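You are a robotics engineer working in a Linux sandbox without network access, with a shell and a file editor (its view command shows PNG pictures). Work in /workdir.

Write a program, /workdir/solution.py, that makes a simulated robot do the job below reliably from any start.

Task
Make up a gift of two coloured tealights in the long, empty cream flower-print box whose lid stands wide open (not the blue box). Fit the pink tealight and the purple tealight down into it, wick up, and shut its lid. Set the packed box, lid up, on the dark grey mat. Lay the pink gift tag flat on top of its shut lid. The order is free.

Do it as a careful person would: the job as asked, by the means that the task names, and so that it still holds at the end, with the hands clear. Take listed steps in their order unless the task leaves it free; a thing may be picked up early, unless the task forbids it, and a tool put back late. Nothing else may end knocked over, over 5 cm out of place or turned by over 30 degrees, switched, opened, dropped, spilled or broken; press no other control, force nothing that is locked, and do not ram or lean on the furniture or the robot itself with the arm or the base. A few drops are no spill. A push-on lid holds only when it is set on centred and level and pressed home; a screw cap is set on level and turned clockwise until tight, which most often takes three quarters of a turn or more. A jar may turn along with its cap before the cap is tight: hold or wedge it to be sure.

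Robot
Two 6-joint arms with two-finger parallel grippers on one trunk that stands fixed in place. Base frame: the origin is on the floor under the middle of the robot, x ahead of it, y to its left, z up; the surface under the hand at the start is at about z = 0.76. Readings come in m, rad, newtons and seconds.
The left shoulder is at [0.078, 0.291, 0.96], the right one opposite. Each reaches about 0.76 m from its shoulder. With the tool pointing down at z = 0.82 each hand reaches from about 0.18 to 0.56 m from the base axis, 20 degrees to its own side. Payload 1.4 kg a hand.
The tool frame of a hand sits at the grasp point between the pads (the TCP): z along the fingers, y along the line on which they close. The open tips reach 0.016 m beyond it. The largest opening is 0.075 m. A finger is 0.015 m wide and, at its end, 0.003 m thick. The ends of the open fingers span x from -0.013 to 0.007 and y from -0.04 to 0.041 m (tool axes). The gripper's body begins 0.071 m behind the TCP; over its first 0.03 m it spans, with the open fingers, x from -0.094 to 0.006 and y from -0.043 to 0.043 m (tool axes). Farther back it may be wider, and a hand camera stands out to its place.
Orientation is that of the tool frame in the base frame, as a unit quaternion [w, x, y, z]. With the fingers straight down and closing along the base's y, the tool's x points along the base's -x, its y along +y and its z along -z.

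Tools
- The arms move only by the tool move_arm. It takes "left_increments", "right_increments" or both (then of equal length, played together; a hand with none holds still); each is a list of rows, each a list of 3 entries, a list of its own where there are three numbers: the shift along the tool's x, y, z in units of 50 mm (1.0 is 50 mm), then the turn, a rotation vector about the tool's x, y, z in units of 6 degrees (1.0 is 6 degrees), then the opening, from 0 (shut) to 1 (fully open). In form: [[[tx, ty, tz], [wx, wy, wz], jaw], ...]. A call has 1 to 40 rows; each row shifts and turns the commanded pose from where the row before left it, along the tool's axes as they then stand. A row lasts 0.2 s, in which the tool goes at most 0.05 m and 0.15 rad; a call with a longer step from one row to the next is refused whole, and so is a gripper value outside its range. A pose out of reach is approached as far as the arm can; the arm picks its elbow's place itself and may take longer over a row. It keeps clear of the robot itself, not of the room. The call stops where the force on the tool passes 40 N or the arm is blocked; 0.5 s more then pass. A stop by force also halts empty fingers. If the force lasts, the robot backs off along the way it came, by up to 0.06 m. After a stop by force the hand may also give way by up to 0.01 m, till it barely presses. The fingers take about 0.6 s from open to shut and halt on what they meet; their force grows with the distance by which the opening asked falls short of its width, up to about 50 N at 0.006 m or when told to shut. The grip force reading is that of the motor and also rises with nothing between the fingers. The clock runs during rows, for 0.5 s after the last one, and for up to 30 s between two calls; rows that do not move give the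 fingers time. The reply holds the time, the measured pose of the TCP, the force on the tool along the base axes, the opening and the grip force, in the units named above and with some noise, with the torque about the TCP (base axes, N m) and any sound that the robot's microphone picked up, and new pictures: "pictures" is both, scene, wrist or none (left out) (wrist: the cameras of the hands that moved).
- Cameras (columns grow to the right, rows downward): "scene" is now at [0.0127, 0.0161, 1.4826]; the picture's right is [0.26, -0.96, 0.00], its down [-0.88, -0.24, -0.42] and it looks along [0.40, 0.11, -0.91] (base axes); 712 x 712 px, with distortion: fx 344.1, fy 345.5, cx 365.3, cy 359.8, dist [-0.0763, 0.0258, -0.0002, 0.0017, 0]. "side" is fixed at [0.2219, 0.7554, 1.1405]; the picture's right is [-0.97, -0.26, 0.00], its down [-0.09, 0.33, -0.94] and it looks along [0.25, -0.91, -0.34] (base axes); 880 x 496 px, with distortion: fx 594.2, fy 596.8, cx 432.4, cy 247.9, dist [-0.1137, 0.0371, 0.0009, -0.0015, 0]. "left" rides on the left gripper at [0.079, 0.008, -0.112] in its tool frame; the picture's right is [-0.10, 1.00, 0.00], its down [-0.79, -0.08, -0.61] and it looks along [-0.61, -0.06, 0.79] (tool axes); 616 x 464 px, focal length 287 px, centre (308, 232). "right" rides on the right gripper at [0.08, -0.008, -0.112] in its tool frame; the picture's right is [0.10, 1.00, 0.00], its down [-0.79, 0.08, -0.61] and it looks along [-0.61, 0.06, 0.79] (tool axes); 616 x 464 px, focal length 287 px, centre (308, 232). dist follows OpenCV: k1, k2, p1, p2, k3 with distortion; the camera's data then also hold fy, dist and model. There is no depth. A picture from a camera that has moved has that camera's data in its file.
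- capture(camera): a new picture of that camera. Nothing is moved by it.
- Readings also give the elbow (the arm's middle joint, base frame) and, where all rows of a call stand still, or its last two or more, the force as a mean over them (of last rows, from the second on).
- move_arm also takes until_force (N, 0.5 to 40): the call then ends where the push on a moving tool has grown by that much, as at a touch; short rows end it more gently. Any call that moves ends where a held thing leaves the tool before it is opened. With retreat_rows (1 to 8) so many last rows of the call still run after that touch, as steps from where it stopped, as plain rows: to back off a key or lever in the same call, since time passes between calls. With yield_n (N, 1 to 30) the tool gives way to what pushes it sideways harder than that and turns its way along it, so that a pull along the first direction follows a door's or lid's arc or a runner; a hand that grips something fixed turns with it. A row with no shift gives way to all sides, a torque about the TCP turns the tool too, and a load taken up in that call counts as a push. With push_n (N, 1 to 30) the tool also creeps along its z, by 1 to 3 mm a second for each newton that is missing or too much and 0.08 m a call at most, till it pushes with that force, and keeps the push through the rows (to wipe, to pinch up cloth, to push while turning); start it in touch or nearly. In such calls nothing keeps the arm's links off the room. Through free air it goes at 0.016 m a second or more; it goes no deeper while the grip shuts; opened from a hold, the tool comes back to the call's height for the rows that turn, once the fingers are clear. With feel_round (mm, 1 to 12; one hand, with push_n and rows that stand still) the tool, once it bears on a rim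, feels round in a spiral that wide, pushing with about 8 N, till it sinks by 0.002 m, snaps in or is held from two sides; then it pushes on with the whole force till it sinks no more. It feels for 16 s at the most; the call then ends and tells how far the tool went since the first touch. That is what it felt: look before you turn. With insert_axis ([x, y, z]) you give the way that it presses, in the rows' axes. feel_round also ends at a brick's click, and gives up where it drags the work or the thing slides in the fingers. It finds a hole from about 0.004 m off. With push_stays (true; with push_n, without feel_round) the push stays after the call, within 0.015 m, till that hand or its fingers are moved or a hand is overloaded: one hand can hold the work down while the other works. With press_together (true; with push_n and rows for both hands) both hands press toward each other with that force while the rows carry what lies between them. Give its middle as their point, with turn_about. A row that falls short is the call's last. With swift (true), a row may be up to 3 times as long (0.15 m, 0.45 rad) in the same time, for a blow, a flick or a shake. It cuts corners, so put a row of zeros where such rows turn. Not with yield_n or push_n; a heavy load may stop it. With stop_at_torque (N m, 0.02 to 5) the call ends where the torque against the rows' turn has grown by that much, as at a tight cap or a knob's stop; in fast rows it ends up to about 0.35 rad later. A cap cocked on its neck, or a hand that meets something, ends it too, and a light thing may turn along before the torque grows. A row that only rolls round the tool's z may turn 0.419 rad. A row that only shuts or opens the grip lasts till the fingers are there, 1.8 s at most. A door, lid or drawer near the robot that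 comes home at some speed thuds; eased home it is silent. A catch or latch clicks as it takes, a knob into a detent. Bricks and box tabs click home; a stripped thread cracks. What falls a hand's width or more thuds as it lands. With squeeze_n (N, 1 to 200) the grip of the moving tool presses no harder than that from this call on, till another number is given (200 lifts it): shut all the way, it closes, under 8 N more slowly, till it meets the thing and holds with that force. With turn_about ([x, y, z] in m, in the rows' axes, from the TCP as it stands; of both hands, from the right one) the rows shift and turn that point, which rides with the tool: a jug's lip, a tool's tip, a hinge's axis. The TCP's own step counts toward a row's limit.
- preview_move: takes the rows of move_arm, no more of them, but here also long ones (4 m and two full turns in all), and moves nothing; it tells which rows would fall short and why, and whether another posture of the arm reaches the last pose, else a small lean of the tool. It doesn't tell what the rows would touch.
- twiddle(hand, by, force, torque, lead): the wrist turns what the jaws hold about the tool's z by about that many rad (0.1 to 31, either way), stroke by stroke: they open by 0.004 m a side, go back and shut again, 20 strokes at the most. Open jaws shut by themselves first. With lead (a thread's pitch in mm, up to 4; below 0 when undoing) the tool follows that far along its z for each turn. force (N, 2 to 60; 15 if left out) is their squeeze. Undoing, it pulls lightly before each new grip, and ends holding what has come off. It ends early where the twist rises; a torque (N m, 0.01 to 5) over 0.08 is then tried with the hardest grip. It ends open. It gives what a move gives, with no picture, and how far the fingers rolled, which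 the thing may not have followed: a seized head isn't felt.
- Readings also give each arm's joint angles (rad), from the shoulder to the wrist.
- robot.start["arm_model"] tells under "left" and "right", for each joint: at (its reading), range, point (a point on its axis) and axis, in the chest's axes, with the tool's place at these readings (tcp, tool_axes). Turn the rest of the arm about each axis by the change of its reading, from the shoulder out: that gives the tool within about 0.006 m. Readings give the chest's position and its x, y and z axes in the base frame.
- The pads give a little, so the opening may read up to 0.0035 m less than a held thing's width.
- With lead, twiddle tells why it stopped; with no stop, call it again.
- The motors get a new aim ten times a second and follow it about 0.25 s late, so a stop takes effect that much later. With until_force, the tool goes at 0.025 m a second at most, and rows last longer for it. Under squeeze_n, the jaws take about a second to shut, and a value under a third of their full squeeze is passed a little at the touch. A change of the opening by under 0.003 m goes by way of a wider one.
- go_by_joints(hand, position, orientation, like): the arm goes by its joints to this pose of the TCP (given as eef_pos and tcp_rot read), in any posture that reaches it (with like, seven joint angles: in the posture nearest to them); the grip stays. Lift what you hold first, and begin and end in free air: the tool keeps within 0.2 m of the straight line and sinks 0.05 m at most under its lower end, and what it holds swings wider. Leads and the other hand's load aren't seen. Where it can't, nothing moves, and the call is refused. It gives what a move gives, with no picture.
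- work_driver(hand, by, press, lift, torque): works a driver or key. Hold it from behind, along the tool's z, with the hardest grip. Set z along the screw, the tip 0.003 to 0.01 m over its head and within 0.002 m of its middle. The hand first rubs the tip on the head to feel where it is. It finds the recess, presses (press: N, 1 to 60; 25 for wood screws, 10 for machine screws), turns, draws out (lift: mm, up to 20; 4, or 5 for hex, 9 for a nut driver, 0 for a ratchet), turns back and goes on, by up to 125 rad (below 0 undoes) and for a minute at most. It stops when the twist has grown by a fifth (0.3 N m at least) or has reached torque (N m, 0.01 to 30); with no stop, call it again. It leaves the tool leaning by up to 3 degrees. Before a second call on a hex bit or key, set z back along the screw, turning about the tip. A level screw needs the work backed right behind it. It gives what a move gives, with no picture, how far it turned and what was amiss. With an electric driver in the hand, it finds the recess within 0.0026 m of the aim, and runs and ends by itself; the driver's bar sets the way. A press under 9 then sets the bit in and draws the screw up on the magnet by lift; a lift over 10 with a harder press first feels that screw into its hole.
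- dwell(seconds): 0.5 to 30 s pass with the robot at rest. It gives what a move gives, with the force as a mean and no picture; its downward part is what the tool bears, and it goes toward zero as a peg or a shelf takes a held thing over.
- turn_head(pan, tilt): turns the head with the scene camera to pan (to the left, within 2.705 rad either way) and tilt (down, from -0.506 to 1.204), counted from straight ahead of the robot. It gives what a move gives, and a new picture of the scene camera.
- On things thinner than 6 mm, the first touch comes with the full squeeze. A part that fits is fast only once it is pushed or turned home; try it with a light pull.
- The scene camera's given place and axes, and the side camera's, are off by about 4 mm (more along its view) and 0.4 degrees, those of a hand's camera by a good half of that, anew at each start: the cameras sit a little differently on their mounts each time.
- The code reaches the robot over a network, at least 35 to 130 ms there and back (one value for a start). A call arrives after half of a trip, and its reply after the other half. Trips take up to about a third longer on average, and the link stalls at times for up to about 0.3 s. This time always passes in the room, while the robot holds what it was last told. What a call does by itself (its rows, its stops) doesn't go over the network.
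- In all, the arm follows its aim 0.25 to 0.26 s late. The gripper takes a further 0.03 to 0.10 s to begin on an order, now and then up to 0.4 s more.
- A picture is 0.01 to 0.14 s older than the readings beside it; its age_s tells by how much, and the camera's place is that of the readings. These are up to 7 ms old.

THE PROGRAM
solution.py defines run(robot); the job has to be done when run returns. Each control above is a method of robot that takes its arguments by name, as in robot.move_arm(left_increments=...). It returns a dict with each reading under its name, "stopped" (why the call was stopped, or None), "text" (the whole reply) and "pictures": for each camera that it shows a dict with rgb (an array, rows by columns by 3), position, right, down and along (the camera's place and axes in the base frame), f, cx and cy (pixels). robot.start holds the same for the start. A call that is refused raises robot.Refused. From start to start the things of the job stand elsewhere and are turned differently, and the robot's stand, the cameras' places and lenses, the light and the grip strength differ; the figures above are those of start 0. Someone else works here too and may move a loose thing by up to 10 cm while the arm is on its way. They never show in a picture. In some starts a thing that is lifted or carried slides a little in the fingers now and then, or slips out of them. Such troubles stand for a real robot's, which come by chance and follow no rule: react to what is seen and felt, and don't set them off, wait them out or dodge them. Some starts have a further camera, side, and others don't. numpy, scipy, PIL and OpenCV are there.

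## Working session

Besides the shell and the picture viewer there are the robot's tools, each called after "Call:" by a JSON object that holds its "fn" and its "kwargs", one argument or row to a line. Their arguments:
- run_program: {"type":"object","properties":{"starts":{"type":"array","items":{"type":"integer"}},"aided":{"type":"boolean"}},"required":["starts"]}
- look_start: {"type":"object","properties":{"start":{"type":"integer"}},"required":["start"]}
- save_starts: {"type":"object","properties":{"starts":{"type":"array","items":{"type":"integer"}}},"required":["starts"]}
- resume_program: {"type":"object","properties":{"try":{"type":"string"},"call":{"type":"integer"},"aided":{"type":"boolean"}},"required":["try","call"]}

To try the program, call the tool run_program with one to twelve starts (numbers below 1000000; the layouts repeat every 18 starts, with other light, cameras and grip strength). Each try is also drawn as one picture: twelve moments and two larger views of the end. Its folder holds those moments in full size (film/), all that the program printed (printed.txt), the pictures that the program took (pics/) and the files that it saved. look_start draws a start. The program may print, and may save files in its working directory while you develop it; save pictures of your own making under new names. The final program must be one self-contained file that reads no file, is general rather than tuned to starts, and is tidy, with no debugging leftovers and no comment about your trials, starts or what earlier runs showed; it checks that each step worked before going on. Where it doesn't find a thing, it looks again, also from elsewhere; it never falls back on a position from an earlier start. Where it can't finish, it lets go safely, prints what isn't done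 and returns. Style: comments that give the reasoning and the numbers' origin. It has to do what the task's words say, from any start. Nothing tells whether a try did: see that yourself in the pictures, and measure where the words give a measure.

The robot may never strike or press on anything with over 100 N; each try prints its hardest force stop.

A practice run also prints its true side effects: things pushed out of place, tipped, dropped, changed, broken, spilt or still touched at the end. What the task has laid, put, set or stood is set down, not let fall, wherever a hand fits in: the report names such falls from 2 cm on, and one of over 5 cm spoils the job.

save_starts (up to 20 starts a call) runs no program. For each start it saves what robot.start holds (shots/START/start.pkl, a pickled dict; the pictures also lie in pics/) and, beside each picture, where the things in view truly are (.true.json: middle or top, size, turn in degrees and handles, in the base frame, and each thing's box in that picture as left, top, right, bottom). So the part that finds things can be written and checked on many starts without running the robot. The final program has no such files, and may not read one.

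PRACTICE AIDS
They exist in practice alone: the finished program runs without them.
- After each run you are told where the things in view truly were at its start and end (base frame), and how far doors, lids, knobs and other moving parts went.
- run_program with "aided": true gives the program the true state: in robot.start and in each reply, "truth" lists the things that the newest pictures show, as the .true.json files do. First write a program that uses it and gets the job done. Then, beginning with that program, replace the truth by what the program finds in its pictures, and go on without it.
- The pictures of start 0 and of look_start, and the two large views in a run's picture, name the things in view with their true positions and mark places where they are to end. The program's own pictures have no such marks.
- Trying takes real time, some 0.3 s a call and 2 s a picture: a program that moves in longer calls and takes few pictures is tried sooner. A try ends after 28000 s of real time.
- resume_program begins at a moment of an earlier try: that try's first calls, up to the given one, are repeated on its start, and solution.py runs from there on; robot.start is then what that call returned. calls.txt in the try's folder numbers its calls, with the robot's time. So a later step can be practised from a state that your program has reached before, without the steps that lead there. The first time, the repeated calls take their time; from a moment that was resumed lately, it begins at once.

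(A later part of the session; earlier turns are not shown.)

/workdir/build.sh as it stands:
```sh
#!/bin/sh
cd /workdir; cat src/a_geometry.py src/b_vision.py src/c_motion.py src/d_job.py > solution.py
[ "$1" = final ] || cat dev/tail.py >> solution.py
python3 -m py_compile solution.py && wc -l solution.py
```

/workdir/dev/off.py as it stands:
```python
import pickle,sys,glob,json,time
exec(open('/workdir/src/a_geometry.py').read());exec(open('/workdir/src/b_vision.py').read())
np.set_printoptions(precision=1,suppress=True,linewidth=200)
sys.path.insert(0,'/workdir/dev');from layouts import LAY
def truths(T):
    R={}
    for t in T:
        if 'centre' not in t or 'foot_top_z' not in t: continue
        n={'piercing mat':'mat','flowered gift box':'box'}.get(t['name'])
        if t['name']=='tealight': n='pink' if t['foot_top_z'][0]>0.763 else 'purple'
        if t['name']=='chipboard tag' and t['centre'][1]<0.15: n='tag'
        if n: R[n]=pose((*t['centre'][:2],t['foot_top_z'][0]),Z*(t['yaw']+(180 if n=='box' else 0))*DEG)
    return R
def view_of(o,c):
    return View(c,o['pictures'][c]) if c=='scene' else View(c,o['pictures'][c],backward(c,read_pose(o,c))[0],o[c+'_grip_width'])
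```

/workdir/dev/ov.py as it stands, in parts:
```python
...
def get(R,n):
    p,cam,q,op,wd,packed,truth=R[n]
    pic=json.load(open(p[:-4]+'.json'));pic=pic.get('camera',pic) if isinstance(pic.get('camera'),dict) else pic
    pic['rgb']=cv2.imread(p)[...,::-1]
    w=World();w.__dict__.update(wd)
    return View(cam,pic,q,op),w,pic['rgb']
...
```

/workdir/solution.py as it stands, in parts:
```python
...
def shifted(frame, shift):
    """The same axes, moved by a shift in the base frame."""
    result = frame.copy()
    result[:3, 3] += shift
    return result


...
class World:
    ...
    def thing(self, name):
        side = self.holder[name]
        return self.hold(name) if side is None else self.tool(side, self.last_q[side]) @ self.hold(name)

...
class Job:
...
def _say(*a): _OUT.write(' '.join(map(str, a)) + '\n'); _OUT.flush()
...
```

```bash
cd /workdir && cat dev/ov.py | head -40; cat > dev/x_lean.py <<'E'

# my own fault, to try the recovery: each tealight's first put is aimed beside the opening
_L = {'pink': 1, 'purple': 1, 'rng': None}
_put0 = Job.put
def _put1(s, side, name, goals):
    if _L['rng'] is None: _L['rng'] = np.random.default_rng(int(s.world.thing('mat')[0, 3] * 1e6))
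    if _L.get(name) and goals[0].parent == 'box':
        _L[name] -= 1
        dy = _L['rng'].choice([-1, 1]) * _L['rng'].uniform(0.004, 0.008)
        _say('FAULT', name, round(dy * 1000, 1))
        settle, line = s.settle, s.line
        off = lambda t: shifted(t, s.world.thing('box')[:3, 1] * dy)
        def _settle(side, tool):
            settle(side, off(tool))
            s.line = lambda side, *tools, **k: (s.__dict__.pop('line'), line(side, *map(off, tools), **k))
        s.settle = _settle
        try: return _put0(s, side, name, goals)
        finally: s.__dict__.pop('settle'); s.__dict__.pop('line', None)
    return _put0(s, side, name, goals)
Job.put = _put1
E
./build.sh && cat dev/x_lean.py >> solution.py
```

```text
# overlay of the belief on hand views of a run: ov.py run out kind calls...
exec(open('/workdir/dev/off.py').read())
import os
def load(run):
    L=pickle.load(open(run+'/worlds.pkl','rb'))
    P=sorted(p for p in glob.glob(run+'/pics/*.png') if ('_left' in p or '_right' in p) and '/000_' not in p)
    assert len(P)==len(L),(len(P),len(L))
    R={}
    for p,(n,cam,q,op,wd,packed,truth) in zip(P,L):
        R[n]=(p,cam,q,op,wd,packed,truth)
    return R
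def get(R,n):
    p,cam,q,op,wd,packed,truth=R[n]
    pic=json.load(open(p[:-4]+'.json'));pic=pic.get('camera',pic) if isinstance(pic.get('camera'),dict) else pic
    pic['rgb']=cv2.imread(p)[...,::-1]
    w=World();w.__dict__.update(wd)
    return View(cam,pic,q,op),w,pic['rgb']
def draw(view,w,rgb,names,centre,half=70,k=4):
    c=np.int32(view.project(w.camera(view),w.thing(centre)[:3,3]+Z*0.008))
    M=np.float32([[k,0,-k*(c[0]-half)+(k-1)/2],[0,k,-k*(c[1]-half)+(k-1)/2]])
    im=cv2.warpAffine(np.ascontiguousarray(rgb[...,::-1]),M,(2*half*k,2*half*k),flags=cv2.INTER_CUBIC)
    im=np.uint8(255*(im/255.)**0.75)
    for name in names:
        eye=apply(inverse(w.thing(name)),w.camera(view)[:3,3])
        p,d,l=sample_edges(outline(name,eye,w.lid),0.004)
        P=apply(w.thing(name),with_lid(p,l,w.lid));h=w.hidden(view,P,name)
        for (u,v),hh in zip(view.project(w.camera(view),P)@M[:,:2].T+M[:,2],h):
            cv2.circle(im,(int(round(u)),int(round(v))),1,(255,0,0) if hh else (0,255,0),-1)
    return im
if __name__=='__main__':
    R=load(sys.argv[1]);name=sys.argv[3];ims=[]
    half=int(os.environ.get('HALF',50));k=int(os.environ.get('K',3))
    for n in map(int,sys.argv[4:]):
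        view,w,rgb=get(R,n);im=draw(view,w,rgb,[name],name,half,k);cv2.putText(im,str(n),(3,14),0,0.5,(0,255,255),1);ims.append(im)
    cols=int(os.environ.get('COLS',4))
    while len(ims)%cols: ims.append(ims[0]*0)
    cv2.imwrite(sys.argv[2],np.vstack([np.hstack(ims[i:i+cols]) for i in range(0,len(ims),cols)]))
1808 solution.py
```

Call:
{"fn": "run_program", "kwargs": {
  "starts": [503,504,506,510,513,516],
  "aided": true
}}

```text
start 503: the program ran to its end; ended at 389 s after 141 calls; force stops 0; side effects: none; picture: runs/065_start503/film.png
truly, at the start (base frame, m): tealight middle [0.497, -0.159, 0.772], turned -180.0 degrees; flowered gift box top [0.535, -0.045, 0.766], turned 99.0 degrees; tealight middle [0.582, 0.187, 0.767], turned -4.0 degrees; flowered gift box lid middle [0.505, -0.05, 0.805], turned to 120.2 degrees (shut 0.0, open 135.0); flowered gift box middle [0.535, -0.045, 0.774], turned 99.0 degrees; piercing mat top [0.327, -0.085, 0.769], turned -18.0 degrees; chipboard tag middle [0.356, -0.209, 0.761], turned 38.0 degrees; piercing mat middle [0.327, -0.085, 0.764], turned -14.0 degrees; chipboard tag middle [0.515, 0.3, 0.761], turned -82.0 degrees; ribbon middle [0.6, 0.037, 0.771], its own corners [[0.57, 0.052, 0.776], [0.57, 0.052, 0.767], [0.581, 0.007, 0.767], [0.58, 0.007, 0.776]], 13% lying open; peach ribbon spool middle [0.602, 0.037, 0.771], turned -90.0 degrees; peach paper sheet middle [0.545, -0.5, 0.76], its own corners [[0.467, -0.398, 0.761], [0.475, -0.608, 0.76], [0.622, -0.602, 0.76], [0.615, -0.393, 0.76]], 100% lying open; chipboard tag middle [0.59, 0.31, 0.761], turned -96.0 degrees; powdered tag middle [0.505, -0.725, 0.761], turned -85.0 degrees; paper piercer middle [0.632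, -0.066, 0.77], turned -64.0 degrees; grid pad middle [0.62, -0.098, 0.762], turned -90.0 degrees
truly, at the end (base frame, m): tealight middle [0.36, -0.048, 0.777], turned 125.0 degrees; flowered gift box top [0.326, -0.082, 0.77], turned -136.0 degrees; tealight middle [0.312, -0.096, 0.777], turned -35.0 degrees; flowered gift box lid middle [0.324, -0.08, 0.788], turned to -0.0 degrees (shut 0.0, open 135.0); flowered gift box middle [0.326, -0.082, 0.778], turned -136.0 degrees; piercing mat top [0.327, -0.085, 0.769], turned -18.0 degrees; chipboard tag middle [0.327, -0.081, 0.79], turned 45.0 degrees; score board middle [0.55, 0.504, 0.767], turned -90.0 degrees; powdered tag middle [0.505, -0.725, 0.761], turned -85.0 degrees; peach paper sheet middle [0.545, -0.5, 0.76], its own corners [[0.467, -0.398, 0.761], [0.475, -0.608, 0.76], [0.622, -0.602, 0.76], [0.615, -0.393, 0.76]], 100% lying open
truly, parts that move: flowered gift box lid turns from 0 (shut) to 135 (open) degrees: 120.2 at the start, -0 to 135 on the way, -0 at the end
Looking afresh: the pink is not between the fingers
The gift is made up.

start 504: the program ran to its end; ended at 376 s after 136 calls; force stops 0; side effects: none; picture: runs/065_start504/film.png
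truly, at the start (base frame, m): tealight middle [0.5, -0.063, 0.772], turned -110.0 degrees; flowered gift box top [0.485, 0.055, 0.766], turned 99.0 degrees; tealight middle [0.516, 0.274, 0.767], turned -159.0 degrees; flowered gift box lid middle [0.455, 0.05, 0.805], turned to 120.2 degrees (shut 0.0, open 135.0); flowered gift box middle [0.485, 0.055, 0.774], turned 99.0 degrees; piercing mat top [0.312, 0.18, 0.769], turned 148.0 degrees; chipboard tag middle [0.333, -0.18, 0.761], turned 6.0 degrees; piercing mat middle [0.312, 0.18, 0.764], turned 152.0 degrees; chipboard tag middle [0.465, 0.4, 0.761], turned -82.0 degrees; bone folder middle [0.529, -0.107, 0.768], turned -148.0 degrees; ribbon middle [0.55, 0.137, 0.771], its own corners [[0.52, 0.152, 0.776], [0.52, 0.152, 0.767], [0.531, 0.107, 0.767], [0.53, 0.107, 0.776]], 13% lying open; peach ribbon spool middle [0.552, 0.137, 0.771], turned -90.0 degrees; ball stylus middle [0.559, -0.132, 0.77], turned -164.0 degrees; chipboard tag middle [0.54, 0.41, 0.761], turned -96.0 degrees; grid pad middle [0.57, 0.002, 0.762], turned -90.0 degrees; bead pot lid middle [0.66, 0.257, 0.784], turned -90.0 degrees
truly, at the end (base frame, m): tealight middle [0.338, 0.188, 0.777], turned -54.0 degrees; flowered gift box top [0.31, 0.187, 0.77], turned -2.0 degrees; tealight middle [0.272, 0.19, 0.777], turned -54.0 degrees; flowered gift box lid middle [0.31, 0.185, 0.788], turned to -0.0 degrees (shut 0.0, open 135.0); flowered gift box middle [0.31, 0.187, 0.778], turned -2.0 degrees; piercing mat top [0.312, 0.18, 0.769], turned 148.0 degrees; chipboard tag middle [0.311, 0.188, 0.79], turned -1.0 degrees; powdered tag middle [0.455, -0.625, 0.761], turned -85.0 degrees; score board middle [0.5, 0.604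, 0.767], turned -90.0 degrees; chipboard tag middle [0.465, 0.4, 0.761], turned -82.0 degrees; peach paper sheet middle [0.495, -0.4, 0.76], its own corners [[0.417, -0.298, 0.761], [0.425, -0.508, 0.76], [0.573, -0.502, 0.76], [0.565, -0.293, 0.76]], 100% lying open
truly, parts that move: flowered gift box lid turns from 0 (shut) to 135 (open) degrees: 120.2 at the start, -0 to 135 on the way, -0 at the end; green gift box lid turns from 0 (shut) to 135 (open) degrees: -0 at the start, -0 to -0 on the way, -0 at the end
Looking afresh: the pink is not where it was
The gift is made up.

start 506: the program ran to its end; ended at 377 s after 129 calls; force stops 0; side effects: none; picture: runs/065_start506/film.png
truly, at the start (base frame, m): tealight middle [0.531, -0.074, 0.772], turned 103.0 degrees; flowered gift box top [0.535, 0.055, 0.766], turned 99.0 degrees; tealight middle [0.477, 0.305, 0.767], turned 62.0 degrees; flowered gift box lid middle [0.505, 0.05, 0.805], turned to 120.2 degrees (shut 0.0, open 135.0); flowered gift box middle [0.535, 0.055, 0.774], turned 99.0 degrees; piercing mat top [0.269, 0.147, 0.769], turned 17.0 degrees; chipboard tag middle [0.258, -0.053, 0.761], turned -119.0 degrees; piercing mat middle [0.269, 0.147, 0.764], turned 21.0 degrees; ribbon middle [0.6, 0.137, 0.771], its own corners [[0.57, 0.152, 0.776], [0.57, 0.152, 0.767], [0.581, 0.107, 0.767], [0.58, 0.107, 0.776]], 13% lying open; peach ribbon spool middle [0.602, 0.137, 0.771], turned -90.0 degrees; peach paper sheet middle [0.545, -0.4, 0.76], its own corners [[0.467, -0.298, 0.761], [0.475, -0.508, 0.76], [0.623, -0.502, 0.76], [0.615, -0.293, 0.76]], 100% lying open; chipboard tag middle [0.515, 0.4, 0.761], turned -82.0 degrees; powdered tag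 middle [0.505, -0.625, 0.761], turned -85.0 degrees; paper piercer middle [0.632, 0.034, 0.77], turned -64.0 degrees; grid pad middle [0.62, 0.002, 0.762], turned -90.0 degrees; chipboard tag middle [0.59, 0.41, 0.761], turned -96.0 degrees
truly, at the end (base frame, m): tealight middle [0.29, 0.12, 0.777], turned 123.0 degrees; flowered gift box top [0.267, 0.143, 0.77], turned -44.0 degrees; tealight middle [0.238, 0.17, 0.777], turned 104.0 degrees; flowered gift box lid middle [0.265, 0.141, 0.788], turned to -0.0 degrees (shut 0.0, open 135.0); flowered gift box middle [0.267, 0.143, 0.778], turned -44.0 degrees; piercing mat top [0.269, 0.147, 0.769], turned 17.0 degrees; chipboard tag middle [0.267, 0.142, 0.79], turned 136.0 degrees; powdered tag middle [0.505, -0.625, 0.761], turned -85.0 degrees
truly, parts that move: flowered gift box lid turns from 0 (shut) to 135 (open) degrees: 120.2 at the start, -0 to 133.5 on the way, -0 at the end; green gift box lid turns from 0 (shut) to 135 (open) degrees: -0 at the start, -0 to -0 on the way, -0 at the end
Looking afresh: the right arm stopped: stopped in row 33 (right hand): the held thing left the tool; the commanded pose is now the measured one
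The gift is made up.

start 510: the program ran to its end; ended at 357 s after 136 calls; force stops 0; side effects: none; picture: runs/065_start510/film.png
truly, at the start (base frame, m): tealight middle [0.536, -0.114, 0.772], turned 169.0 degrees; flowered gift box top [0.535, 0.005, 0.766], turned 99.0 degrees; tealight middle [0.485, 0.218, 0.767], turned 173.0 degrees; flowered gift box lid middle [0.505, 0.0, 0.805], turned to 120.2 degrees (shut 0.0, open 135.0); flowered gift box middle [0.535, 0.005, 0.774], turned 99.0 degrees; piercing mat top [0.29, 0.095, 0.769], turned -166.0 degrees; chipboard tag middle [0.308, -0.238, 0.761], turned 10.0 degrees; piercing mat middle [0.29, 0.095, 0.764], turned -162.0 degrees; peach paper sheet middle [0.545, -0.45, 0.76], its own corners [[0.467, -0.348, 0.761], [0.475, -0.558, 0.76], [0.623, -0.552, 0.76], [0.615, -0.343, 0.76]], 100% lying open; ribbon middle [0.6, 0.087, 0.771], its own corners [[0.57, 0.102, 0.776], [0.57, 0.102, 0.767], [0.581, 0.057, 0.767], [0.58, 0.057, 0.776]], 13% lying open; peach ribbon spool middle [0.602, 0.087, 0.771], turned -90.0 degrees; chipboard tag middle [0.515, 0.35, 0.761], turned -82.0 degrees; powdered tag middle [0.505, -0.675, 0.761], turned -85.0 degrees; grid pad middle [0.62, -0.048, 0.762], turned -90.0 degrees; paper piercer middle [0.632, -0.016, 0.77], turned -64.0 degrees; chipboard tag middle [0.59, 0.36, 0.761], turned -96.0 degrees
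truly, at the end (base frame, m): tealight middle [0.262, 0.114, 0.777], turned -162.0 degrees; flowered gift box top [0.284, 0.089, 0.77], turned -47.0 degrees; tealight middle [0.307, 0.065, 0.777], turned -125.0 degrees; flowered gift box lid middle [0.282, 0.087, 0.788], turned to -0.0 degrees (shut 0.0, open 135.0); flowered gift box middle [0.284, 0.089, 0.778], turned -47.0 degrees; piercing mat top [0.29, 0.095, 0.769], turned -166.0 degrees; chipboard tag middle [0.285, 0.087, 0.79], turned -47.0 degrees; powdered tag middle [0.505, -0.675, 0.761], turned -85.0 degrees; score board middle [0.55, 0.554, 0.767], turned -90.0 degrees
truly, parts that move: flowered gift box lid turns from 0 (shut) to 135 (open) degrees: 120.2 at the start, -0 to 129 on the way, -0 at the end; green gift box lid turns from 0 (shut) to 135 (open) degrees: -0 at the start, -0 to -0 on the way, -0 at the end
Looking afresh: the right arm stopped: stopped in row 40 (right hand): the held thing left the tool; the commanded pose is now the measured one
The gift is made up.

start 513: the program ran to its end; ended at 316 s after 120 calls; force stops 0; side effects: none; picture: runs/065_start513/film.png
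truly, at the start (base frame, m): tealight middle [0.551, -0.133, 0.772], turned -30.0 degrees; flowered gift box top [0.558, -0.012, 0.766], turned 90.0 degrees; tealight middle [0.496, 0.157, 0.767], turned 58.0 degrees; flowered gift box lid middle [0.528, -0.012, 0.805], turned to 120.9 degrees (shut 0.0, open 135.0); flowered gift box middle [0.558, -0.012, 0.774], turned 90.0 degrees; piercing mat top [0.383, -0.039, 0.769], turned -90.0 degrees; chipboard tag middle [0.422, -0.205, 0.761], turned 17.0 degrees; piercing mat middle [0.383, -0.039, 0.764], turned -86.0 degrees; chipboard tag middle [0.565, 0.35, 0.761], turned -82.0 degrees; ribbon middle [0.65, 0.087, 0.771], its own corners [[0.62, 0.102, 0.776], [0.62, 0.102, 0.767], [0.631, 0.057, 0.767], [0.63, 0.057, 0.776]], 13% lying open; peach ribbon spool middle [0.652, 0.087, 0.771], turned -90.0 degrees; bone folder middle [0.629, -0.157, 0.768], turned -148.0 degrees; ball stylus middle [0.659, -0.182, 0.77], turned -164.0 degrees; chipboard tag middle [0.64, 0.36, 0.761], turned -96.0 degrees
truly, at the end (base frame, m): tealight middle [0.41, -0.024, 0.777], turned -110.0 degrees; flowered gift box top [0.385, -0.039, 0.77], turned -147.0 degrees; tealight middle [0.355, -0.06, 0.777], turned 29.0 degrees; flowered gift box lid middle [0.383, -0.037, 0.788], turned to -0.0 degrees (shut 0.0, open 135.0); flowered gift box middle [0.385, -0.039, 0.778], turned -147.0 degrees; piercing mat top [0.383, -0.039, 0.769], turned -90.0 degrees; chipboard tag middle [0.383, -0.041, 0.79], turned 34.0 degrees
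truly, parts that move: flowered gift box lid turns from 0 (shut) to 135 (open) degrees: 120.9 at the start, -0 to 135 on the way, -0 at the end
The gift is made up.

start 516: the program ran to its end; ended at 340 s after 125 calls; force stops 0; side effects: none; picture: runs/065_start516/film.png
truly, at the start (base frame, m): tealight middle [0.511, -0.118, 0.772], turned -130.0 degrees; tealight middle [0.616, 0.258, 0.767], turned 136.0 degrees; flowered gift box lid middle [0.505, 0.0, 0.805], turned to 120.2 degrees (shut 0.0, open 135.0); flowered gift box middle [0.535, 0.005, 0.774], turned 99.0 degrees; piercing mat top [0.342, 0.154, 0.769], turned 154.0 degrees; chipboard tag middle [0.312, -0.112, 0.761], turned -147.0 degrees; piercing mat middle [0.342, 0.154, 0.764], turned 158.0 degrees; bone folder middle [0.579, -0.157, 0.768], turned -148.0 degrees; ball stylus middle [0.609, -0.182, 0.77], turned -164.0 degrees; chipboard tag middle [0.515, 0.35, 0.761], turned -82.0 degrees; grid pad middle [0.62, -0.048, 0.762], turned -90.0 degrees; ribbon middle [0.6, 0.087, 0.771], its own corners [[0.57, 0.102, 0.776], [0.57, 0.102, 0.767], [0.581, 0.057, 0.767], [0.58, 0.057, 0.776]], 13% lying open; peach ribbon spool middle [0.602, 0.087, 0.771], turned -90.0 degrees; paper piercer middle [0.632, -0.016, 0.77], turned -64.0 degrees; tape runner middle [0.685, -0.228, 0.773], turned 6.0 degrees; chipboard tag middle [0.59, 0.36, 0.761], turned -96.0 degrees
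truly, at the end (base frame, m): tealight middle [0.315, 0.169, 0.777], turned -112.0 degrees; flowered gift box top [0.344, 0.154, 0.77], turned -26.0 degrees; tealight middle [0.376, 0.14, 0.777], turned -170.0 degrees; flowered gift box lid middle [0.343, 0.152, 0.788], turned to -0.0 degrees (shut 0.0, open 135.0); flowered gift box middle [0.344, 0.154, 0.778], turned -26.0 degrees; piercing mat top [0.342, 0.154, 0.769], turned 154.0 degrees; chipboard tag middle [0.34, 0.157, 0.79], turned 154.0 degrees; powdered tag middle [0.505, -0.675, 0.761], turned -85.0 degrees; score board middle [0.55, 0.554, 0.767], turned -90.0 degrees
truly, parts that move: flowered gift box lid turns from 0 (shut) to 135 (open) degrees: 120.2 at the start, -0 to 135 on the way, -0 at the end; green gift box lid turns from 0 (shut) to 135 (open) degrees: -0 at the start, -0 to -0 on the way, -0 at the end; punch lever turns from 0 (shut) to 20 (open) degrees: -0 at the start, -0 to -0 on the way, -0 at the end
Looking afresh: the purple is not where it was
The gift is made up.
```

```bash
cd /workdir && for d in runs/065_*; do echo $d; grep -E "FAULT|   packed|PRINT|== take . *(pink|purple)" $d/out.txt | cut -c1-220; done; grep -n "FAULT" -A22 runs/065_start513/out.txt | cut -c1-190 | head -60
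```

```text
runs/065_start503
FAULT pink -7.2
   packed {}
   packed {}
PRINT Looking afresh: the pink is not between the fingers
   packed {'pink': (array([48. ,  4.5,  3. ]), 2.8)}
FAULT purple 6.8
   packed {'purple': (array([-18.7,   0. ,   1.1]), 2.9), 'pink': (array([50.3,  4.4,  2.7]), 8.1)}
PRINT The gift is made up.
runs/065_start504
PRINT Looking afresh: the pink is not where it was
FAULT pink -4.8
   packed {'pink': (array([-28. ,   0.7,   0.5]), 0.4)}
FAULT purple -5.7
   packed {'purple': (array([37.3, -2.3,  1.6]), 7.8), 'pink': (array([-26.9,  -0.9,   2.7]), 2.6)}
PRINT The gift is made up.
runs/065_start506
FAULT pink 4.6
   packed {'pink': (array([-33.7,   1.6,   1.2]), 2.1)}
FAULT purple 7.4
   packed {'purple': (array([36.9,  1.3,  1.9]), 1.7), 'pink': (array([-34.3,   2.2,   1.2]), 2.5)}
PRINT Looking afresh: the right arm stopped: stopped in row 33 (right hand): the held thing left the tool; the commanded pose is now the measured one
PRINT The gift is made up.
runs/065_start510
FAULT pink 6.1
   packed {'pink': (array([33. ,  2.1,  1.3]), 4.6)}
FAULT purple 6.3
   packed {'purple': (array([-33.7,   1.5,   2.6]), 2.4), 'pink': (array([32.3,  2.3,  1.3]), 5.3)}
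PRINT Looking afresh: the right arm stopped: stopped in row 40 (right hand): the held thing left the tool; the commanded pose is now the measured one
PRINT The gift is made up.
runs/065_start513
FAULT pink -6.3
   packed {'pink': (array([28.8,  3. ,  1.5]), 1.7)}
FAULT purple -7.4
   packed {'purple': (array([-34.4,   0.4,   2. ]), 3.3), 'pink': (array([31. ,  0.3,  1.2]), 1.8)}
PRINT The gift is made up.
runs/065_start516
FAULT pink 7.2
   packed {'pink': (array([32.4,  1. ,  2.2]), 1.9)}
PRINT Looking afresh: the purple is not where it was
FAULT purple -6.2
   packed {'purple': (array([-32.8,   0.5,   2.2]), 1.8), 'pink': (array([32.5,  1.6,  2.3]), 3.3)}
PRINT The gift is made up.
113:FAULT pink -6.3
114-== put right pink call 53
115-   55 line r to [404.8 -10.4 835.5] err [ 0.9 -0.9  0.8] rot [-0.2  0.  -0. ] f [2.2, 1.7, -0.4] w 0.0349
116-   56 line r to [397.  -14.8 833.4] err [-1.8 -0.6 -1.6] rot [-0.2  0.3  0.1] f [0.4, -0.2, -0.9] w 0.0349
117-      fit 57 right pink 1.00/32 s3 d [ 0.8 -0.1 -0.5] at [406.4 -16.6 814.4] tilt 28.6 truth-est [ -0.4  -3.4 -12.4] tilt 27
118-      fit 57 right mat 0.87/45 s1 d [ 0.  -0.   0.1] at [379.8 -36.1 760.2] tilt 0.0 yaw 94.6 truth-est [ 3.2 -2.9 -0.2] tilt 0
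119-      fit 57 right box 0.94/121 s7 d [ 1.  -0.2 -0.3] at [381.3 -32.7 768.8] tilt 0.2 yaw 29.3 lid 124 truth-est [ 2.7 -3.3  0.2] tilt 0
120-   58 line r to [398.  -16.  823.1] err [0.4 0.7 2.5] rot [ 0.2 -0.4 -0.2] f [0.0, 1.5, 1.5] w 0.0349
121-      fit 59 right pink 1.00/32 s2 d [0.6 0.1 0.3] at [409.7 -15.3 808. ] tilt 28.8 truth-est [ -0.7  -3.7 -11. ] tilt 27
122-      fit 59 right mat 0.85/47 s5 d [ 0. -0. -0.] at [379.4 -35.8 760.2] tilt 0.0 yaw 94.5 truth-est [ 3.6 -3.2 -0.2] tilt 0
123-      fit 59 right box 0.93/113 s3 d [ 0.3 -0.1 -0.2] at [381.5 -32.8 768.6] tilt 0.2 yaw 29.2 lid 124 truth-est [ 2.5 -3.2  0.4] tilt 0
124-   60 line r to [400.9 -21.5 822.7] err [-2.1 -1.8 -3.4] rot [-0.5  0.4  0.1] f [-3.6, -2.7, 1.7] w 0.0349
125-   61 line r to [400.9 -21.5 822.7] err [2.5 2.  2.3] rot [ 0.1 -0.1  0.2] f [1.3, 4.0, -2.3] w 0.0349
126-   62 line r to [400.9 -21.5 800.7] err [ 1.3 -0.7  2.2] rot [ 0.5 -0.3 -0.1] f [-0.3, 1.0, 1.8] w 0.0349
127-== release ['right'] call 62 t=184
128-   63 grip (0.0465,) -> 0.0469 moved [-1.  -0.1 -1.8] f [-0.1, -1.5, 1.1]
129-   64 line r to [374.8 -17.3 843.3] err [ 1.6 -1.8  0.9] rot [ 0.  -0.1 -0.3] f [2.4, 2.0, -1.0] w 0.0469
130-== inspect ['pink'] call 64 t=187
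131-   65 line r to [381.3 -32.3 864.2] err [ 0.2 -0.2  2.2] rot [-0.  -0.3 -0.1] f [-3.0, -1.9, -0.6] w 0.075
132-      fit 66 right mat 0.71/31 s3 d [ 0. -0. -0.] at [379.2 -35.7 760.3] tilt 0.0 yaw 94.5 truth-est [ 3.8 -3.3 -0.3] tilt 0
133-      fit 66 right tag 1.00/23 s1 d [-0. -0.  0.] at [ 419.9 -202.   759.7] tilt 0.9 yaw 17.3 truth-est [ 2.1 -3.   0.3] tilt 0
134-      fit 66 right box 0.83/166 s1 d [ 0.5 -1.2 -0.1] at [382.  -34.  768.5] tilt 0.0 yaw 29.5 lid 121 truth-est [ 2.  -2.   0.5] tilt 0
135-      search pink 1.00@0.403,-0.019 0.28@0.468,-0.053 0.21@0.372,-0.124
--
160:FAULT purple -7.4
161-== put left purple call 76
162-   77 line l to [344.3 -46.1 834.5] err [-0.9  1.8  2. ] rot [0.4 0.4 0.3] f [3.4, -2.8, -0.8] w 0.0349
163-   78 line l to [352.7 -41.3 832.5] err [ 0.  -0.4  2.4] rot [-0.3 -0.3 -0.2] f [-5.3, 3.4, -0.6] w 0.0349
164-      fit 79 left purple 1.00/32 s1 d [ 0.6 -0.6  0.1] at [348.4 -51.9 816.5] tilt 27.4 truth-est [ 5.6  1.9 -7.5] tilt 27
165-      fit 79 left mat 0.69/51 s2 d [ 0.1 -0.1 -0.1] at [379.5 -36.1 760.2] tilt 0.0 yaw 94.6 truth-est [ 3.5 -2.9 -0.2] tilt 0
166-      fit 79 left box 0.95/121 s5 d [-0.  -0.2 -0.2] at [380.6 -33.4 768.4] tilt 0.3 yaw 29.9 lid 127 truth-est [ 3.4 -2.6  0.6] tilt 0
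167-   80 line l to [352.7 -41.4 821.1] err [ 0.7 -0.9  0.8] rot [-0.3 -0.2 -0.1] f [0.4, -0.7, 1.3] w 0.0349
168-      fit 81 left purple 1.00/32 s1 d [ 0.2 -0.3 -0.6] at [348.7 -52.3 802.8] tilt 27.9 truth-est [ 7.3  0.3 -7.8] tilt 27
169-      fit 81 left mat 0.72/53 s3 d [-0.3 -0.1  0.2] at [379.1 -36.1 760.5] tilt 0.0 yaw 94.5 truth-est [ 3.9 -2.9 -0.5] tilt 0
170-      fit 81 left box 0.92/112 s7 d [-0.1 -0.1  0. ] at [380.5 -33.5 768.4] tilt 0.4 yaw 30.0 lid 127 truth-est [ 3.5 -2.5  0.6] tilt 0
171-   82 line l to [355.8 -47.4 821.7] err [ 0.7 -0.4 -1.4] rot [0.1 0.1 0.2] f [-3.7, 2.4, 1.5] w 0.0349
172-   83 line l to [355.8 -47.4 821.7] err [ 0.6  0.1 -1.7] rot [ 0.  -0.1 -0.1] f [5.3, -3.2, -0.5] w 0.0349
173-   84 line l to [355.8 -47.4 799.7] err [-0.7  0.2  1.5] rot [ 0.2 -0.1 -0. ] f [-3.4, 3.2, 2.5] w 0.0349
174-== release ['left'] call 84 t=233
175-   85 grip (0.0465,) -> 0.0462 moved [ 0.8 -0.8 -0.2] f [0.2, 0.3, 1.0]
176-   86 line l to [367.5 -24.8 843.6] err [-1.2  0.6 -3.6] rot [0.4 0.3 0.1] f [0.3, -1.8, -2.7] w 0.0462
177-== inspect ['purple', 'pink'] call 86 t=236
178-   87 line l to [380.2 -33.  864. ] err [-0.3 -0.6  1. ] rot [-0.1  0.2  0. ] f [4.1, -3.6, 0.3] w 0.0751
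179-      fit 88 left mat 0.53/34 s1 d [-0. -0.  0.] at [379.3 -35.9 760.3] tilt 0.0 yaw 94.5 truth-est [ 3.7 -3.1 -0.3] tilt 0 BAD
180-      fit 88 left tag 1.00/33 s1 d [-0.1 -0.   0.1] at [ 419.7 -202.2  760. ] tilt 1.0 yaw 17.3 truth-est [ 2.3 -2.8  0. ] tilt 0
181-      fit 88 left box 0.81/165 s9 d [ 1.  -2.6  0. ] at [381.5 -36.  768.5] tilt 0.1 yaw 33.4 lid 125 truth-est [ 3.5 -3.   0.5] tilt 0
182-      search purple 1.00@0.349,-0.056 0.28@0.356,-0.116 0.25@0.469,-0.068
```

```bash
cd /workdir && cat > dev/x_lean.py <<'E'

# my own fault, to try the recovery: each tealight is first let go just over the rim, beside the opening
_L = {'pink': 1, 'purple': 1, 'rng': None}
_put0 = Job.put
def _put1(s, side, name, goals):
    if _L['rng'] is None: _L['rng'] = np.random.default_rng(int(s.world.thing('mat')[0, 3] * 1e6))
    if _L.get(name) and goals[0].parent == 'box':
        _L[name] -= 1
        dy = _L['rng'].choice([-1, -1, 1]) * _L['rng'].uniform(0.004, 0.008)
        _say('FAULT', name, round(dy * 1000, 1))
        settle, line = s.settle, s.line
        off = lambda t: shifted(t, s.world.thing('box')[:3, 1] * dy)
        def _settle(side, tool):
            settle(side, off(tool))
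            s.line = lambda side, *tools, **k: (s.__dict__.pop('line'), line(side, *[shifted(off(t), Z * 0.013) for t in tools], **k))
        s.settle = _settle
        try: return _put0(s, side, name, goals)
        finally: s.__dict__.pop('settle'); s.__dict__.pop('line', None)
    return _put0(s, side, name, goals)
Job.put = _put1
E
cat > dev/x_stop.py <<'E'

# stop once both faults have been inspected: only the pictures are wanted
_ins0 = Job.inspect
class _Stop(BaseException): pass
def _ins1(s, *names):
    _ins0(s, *names)
    if not _L['pink'] and not _L['purple'] or _ST['t'] > 330: raise _Stop()
Job.inspect = _ins1
_run1 = run
def run(robot):
    try: _run1(robot)
    except _Stop: pass
E
./build.sh && cat dev/x_lean.py dev/x_stop.py >> solution.py
```

```text
1808 solution.py
```

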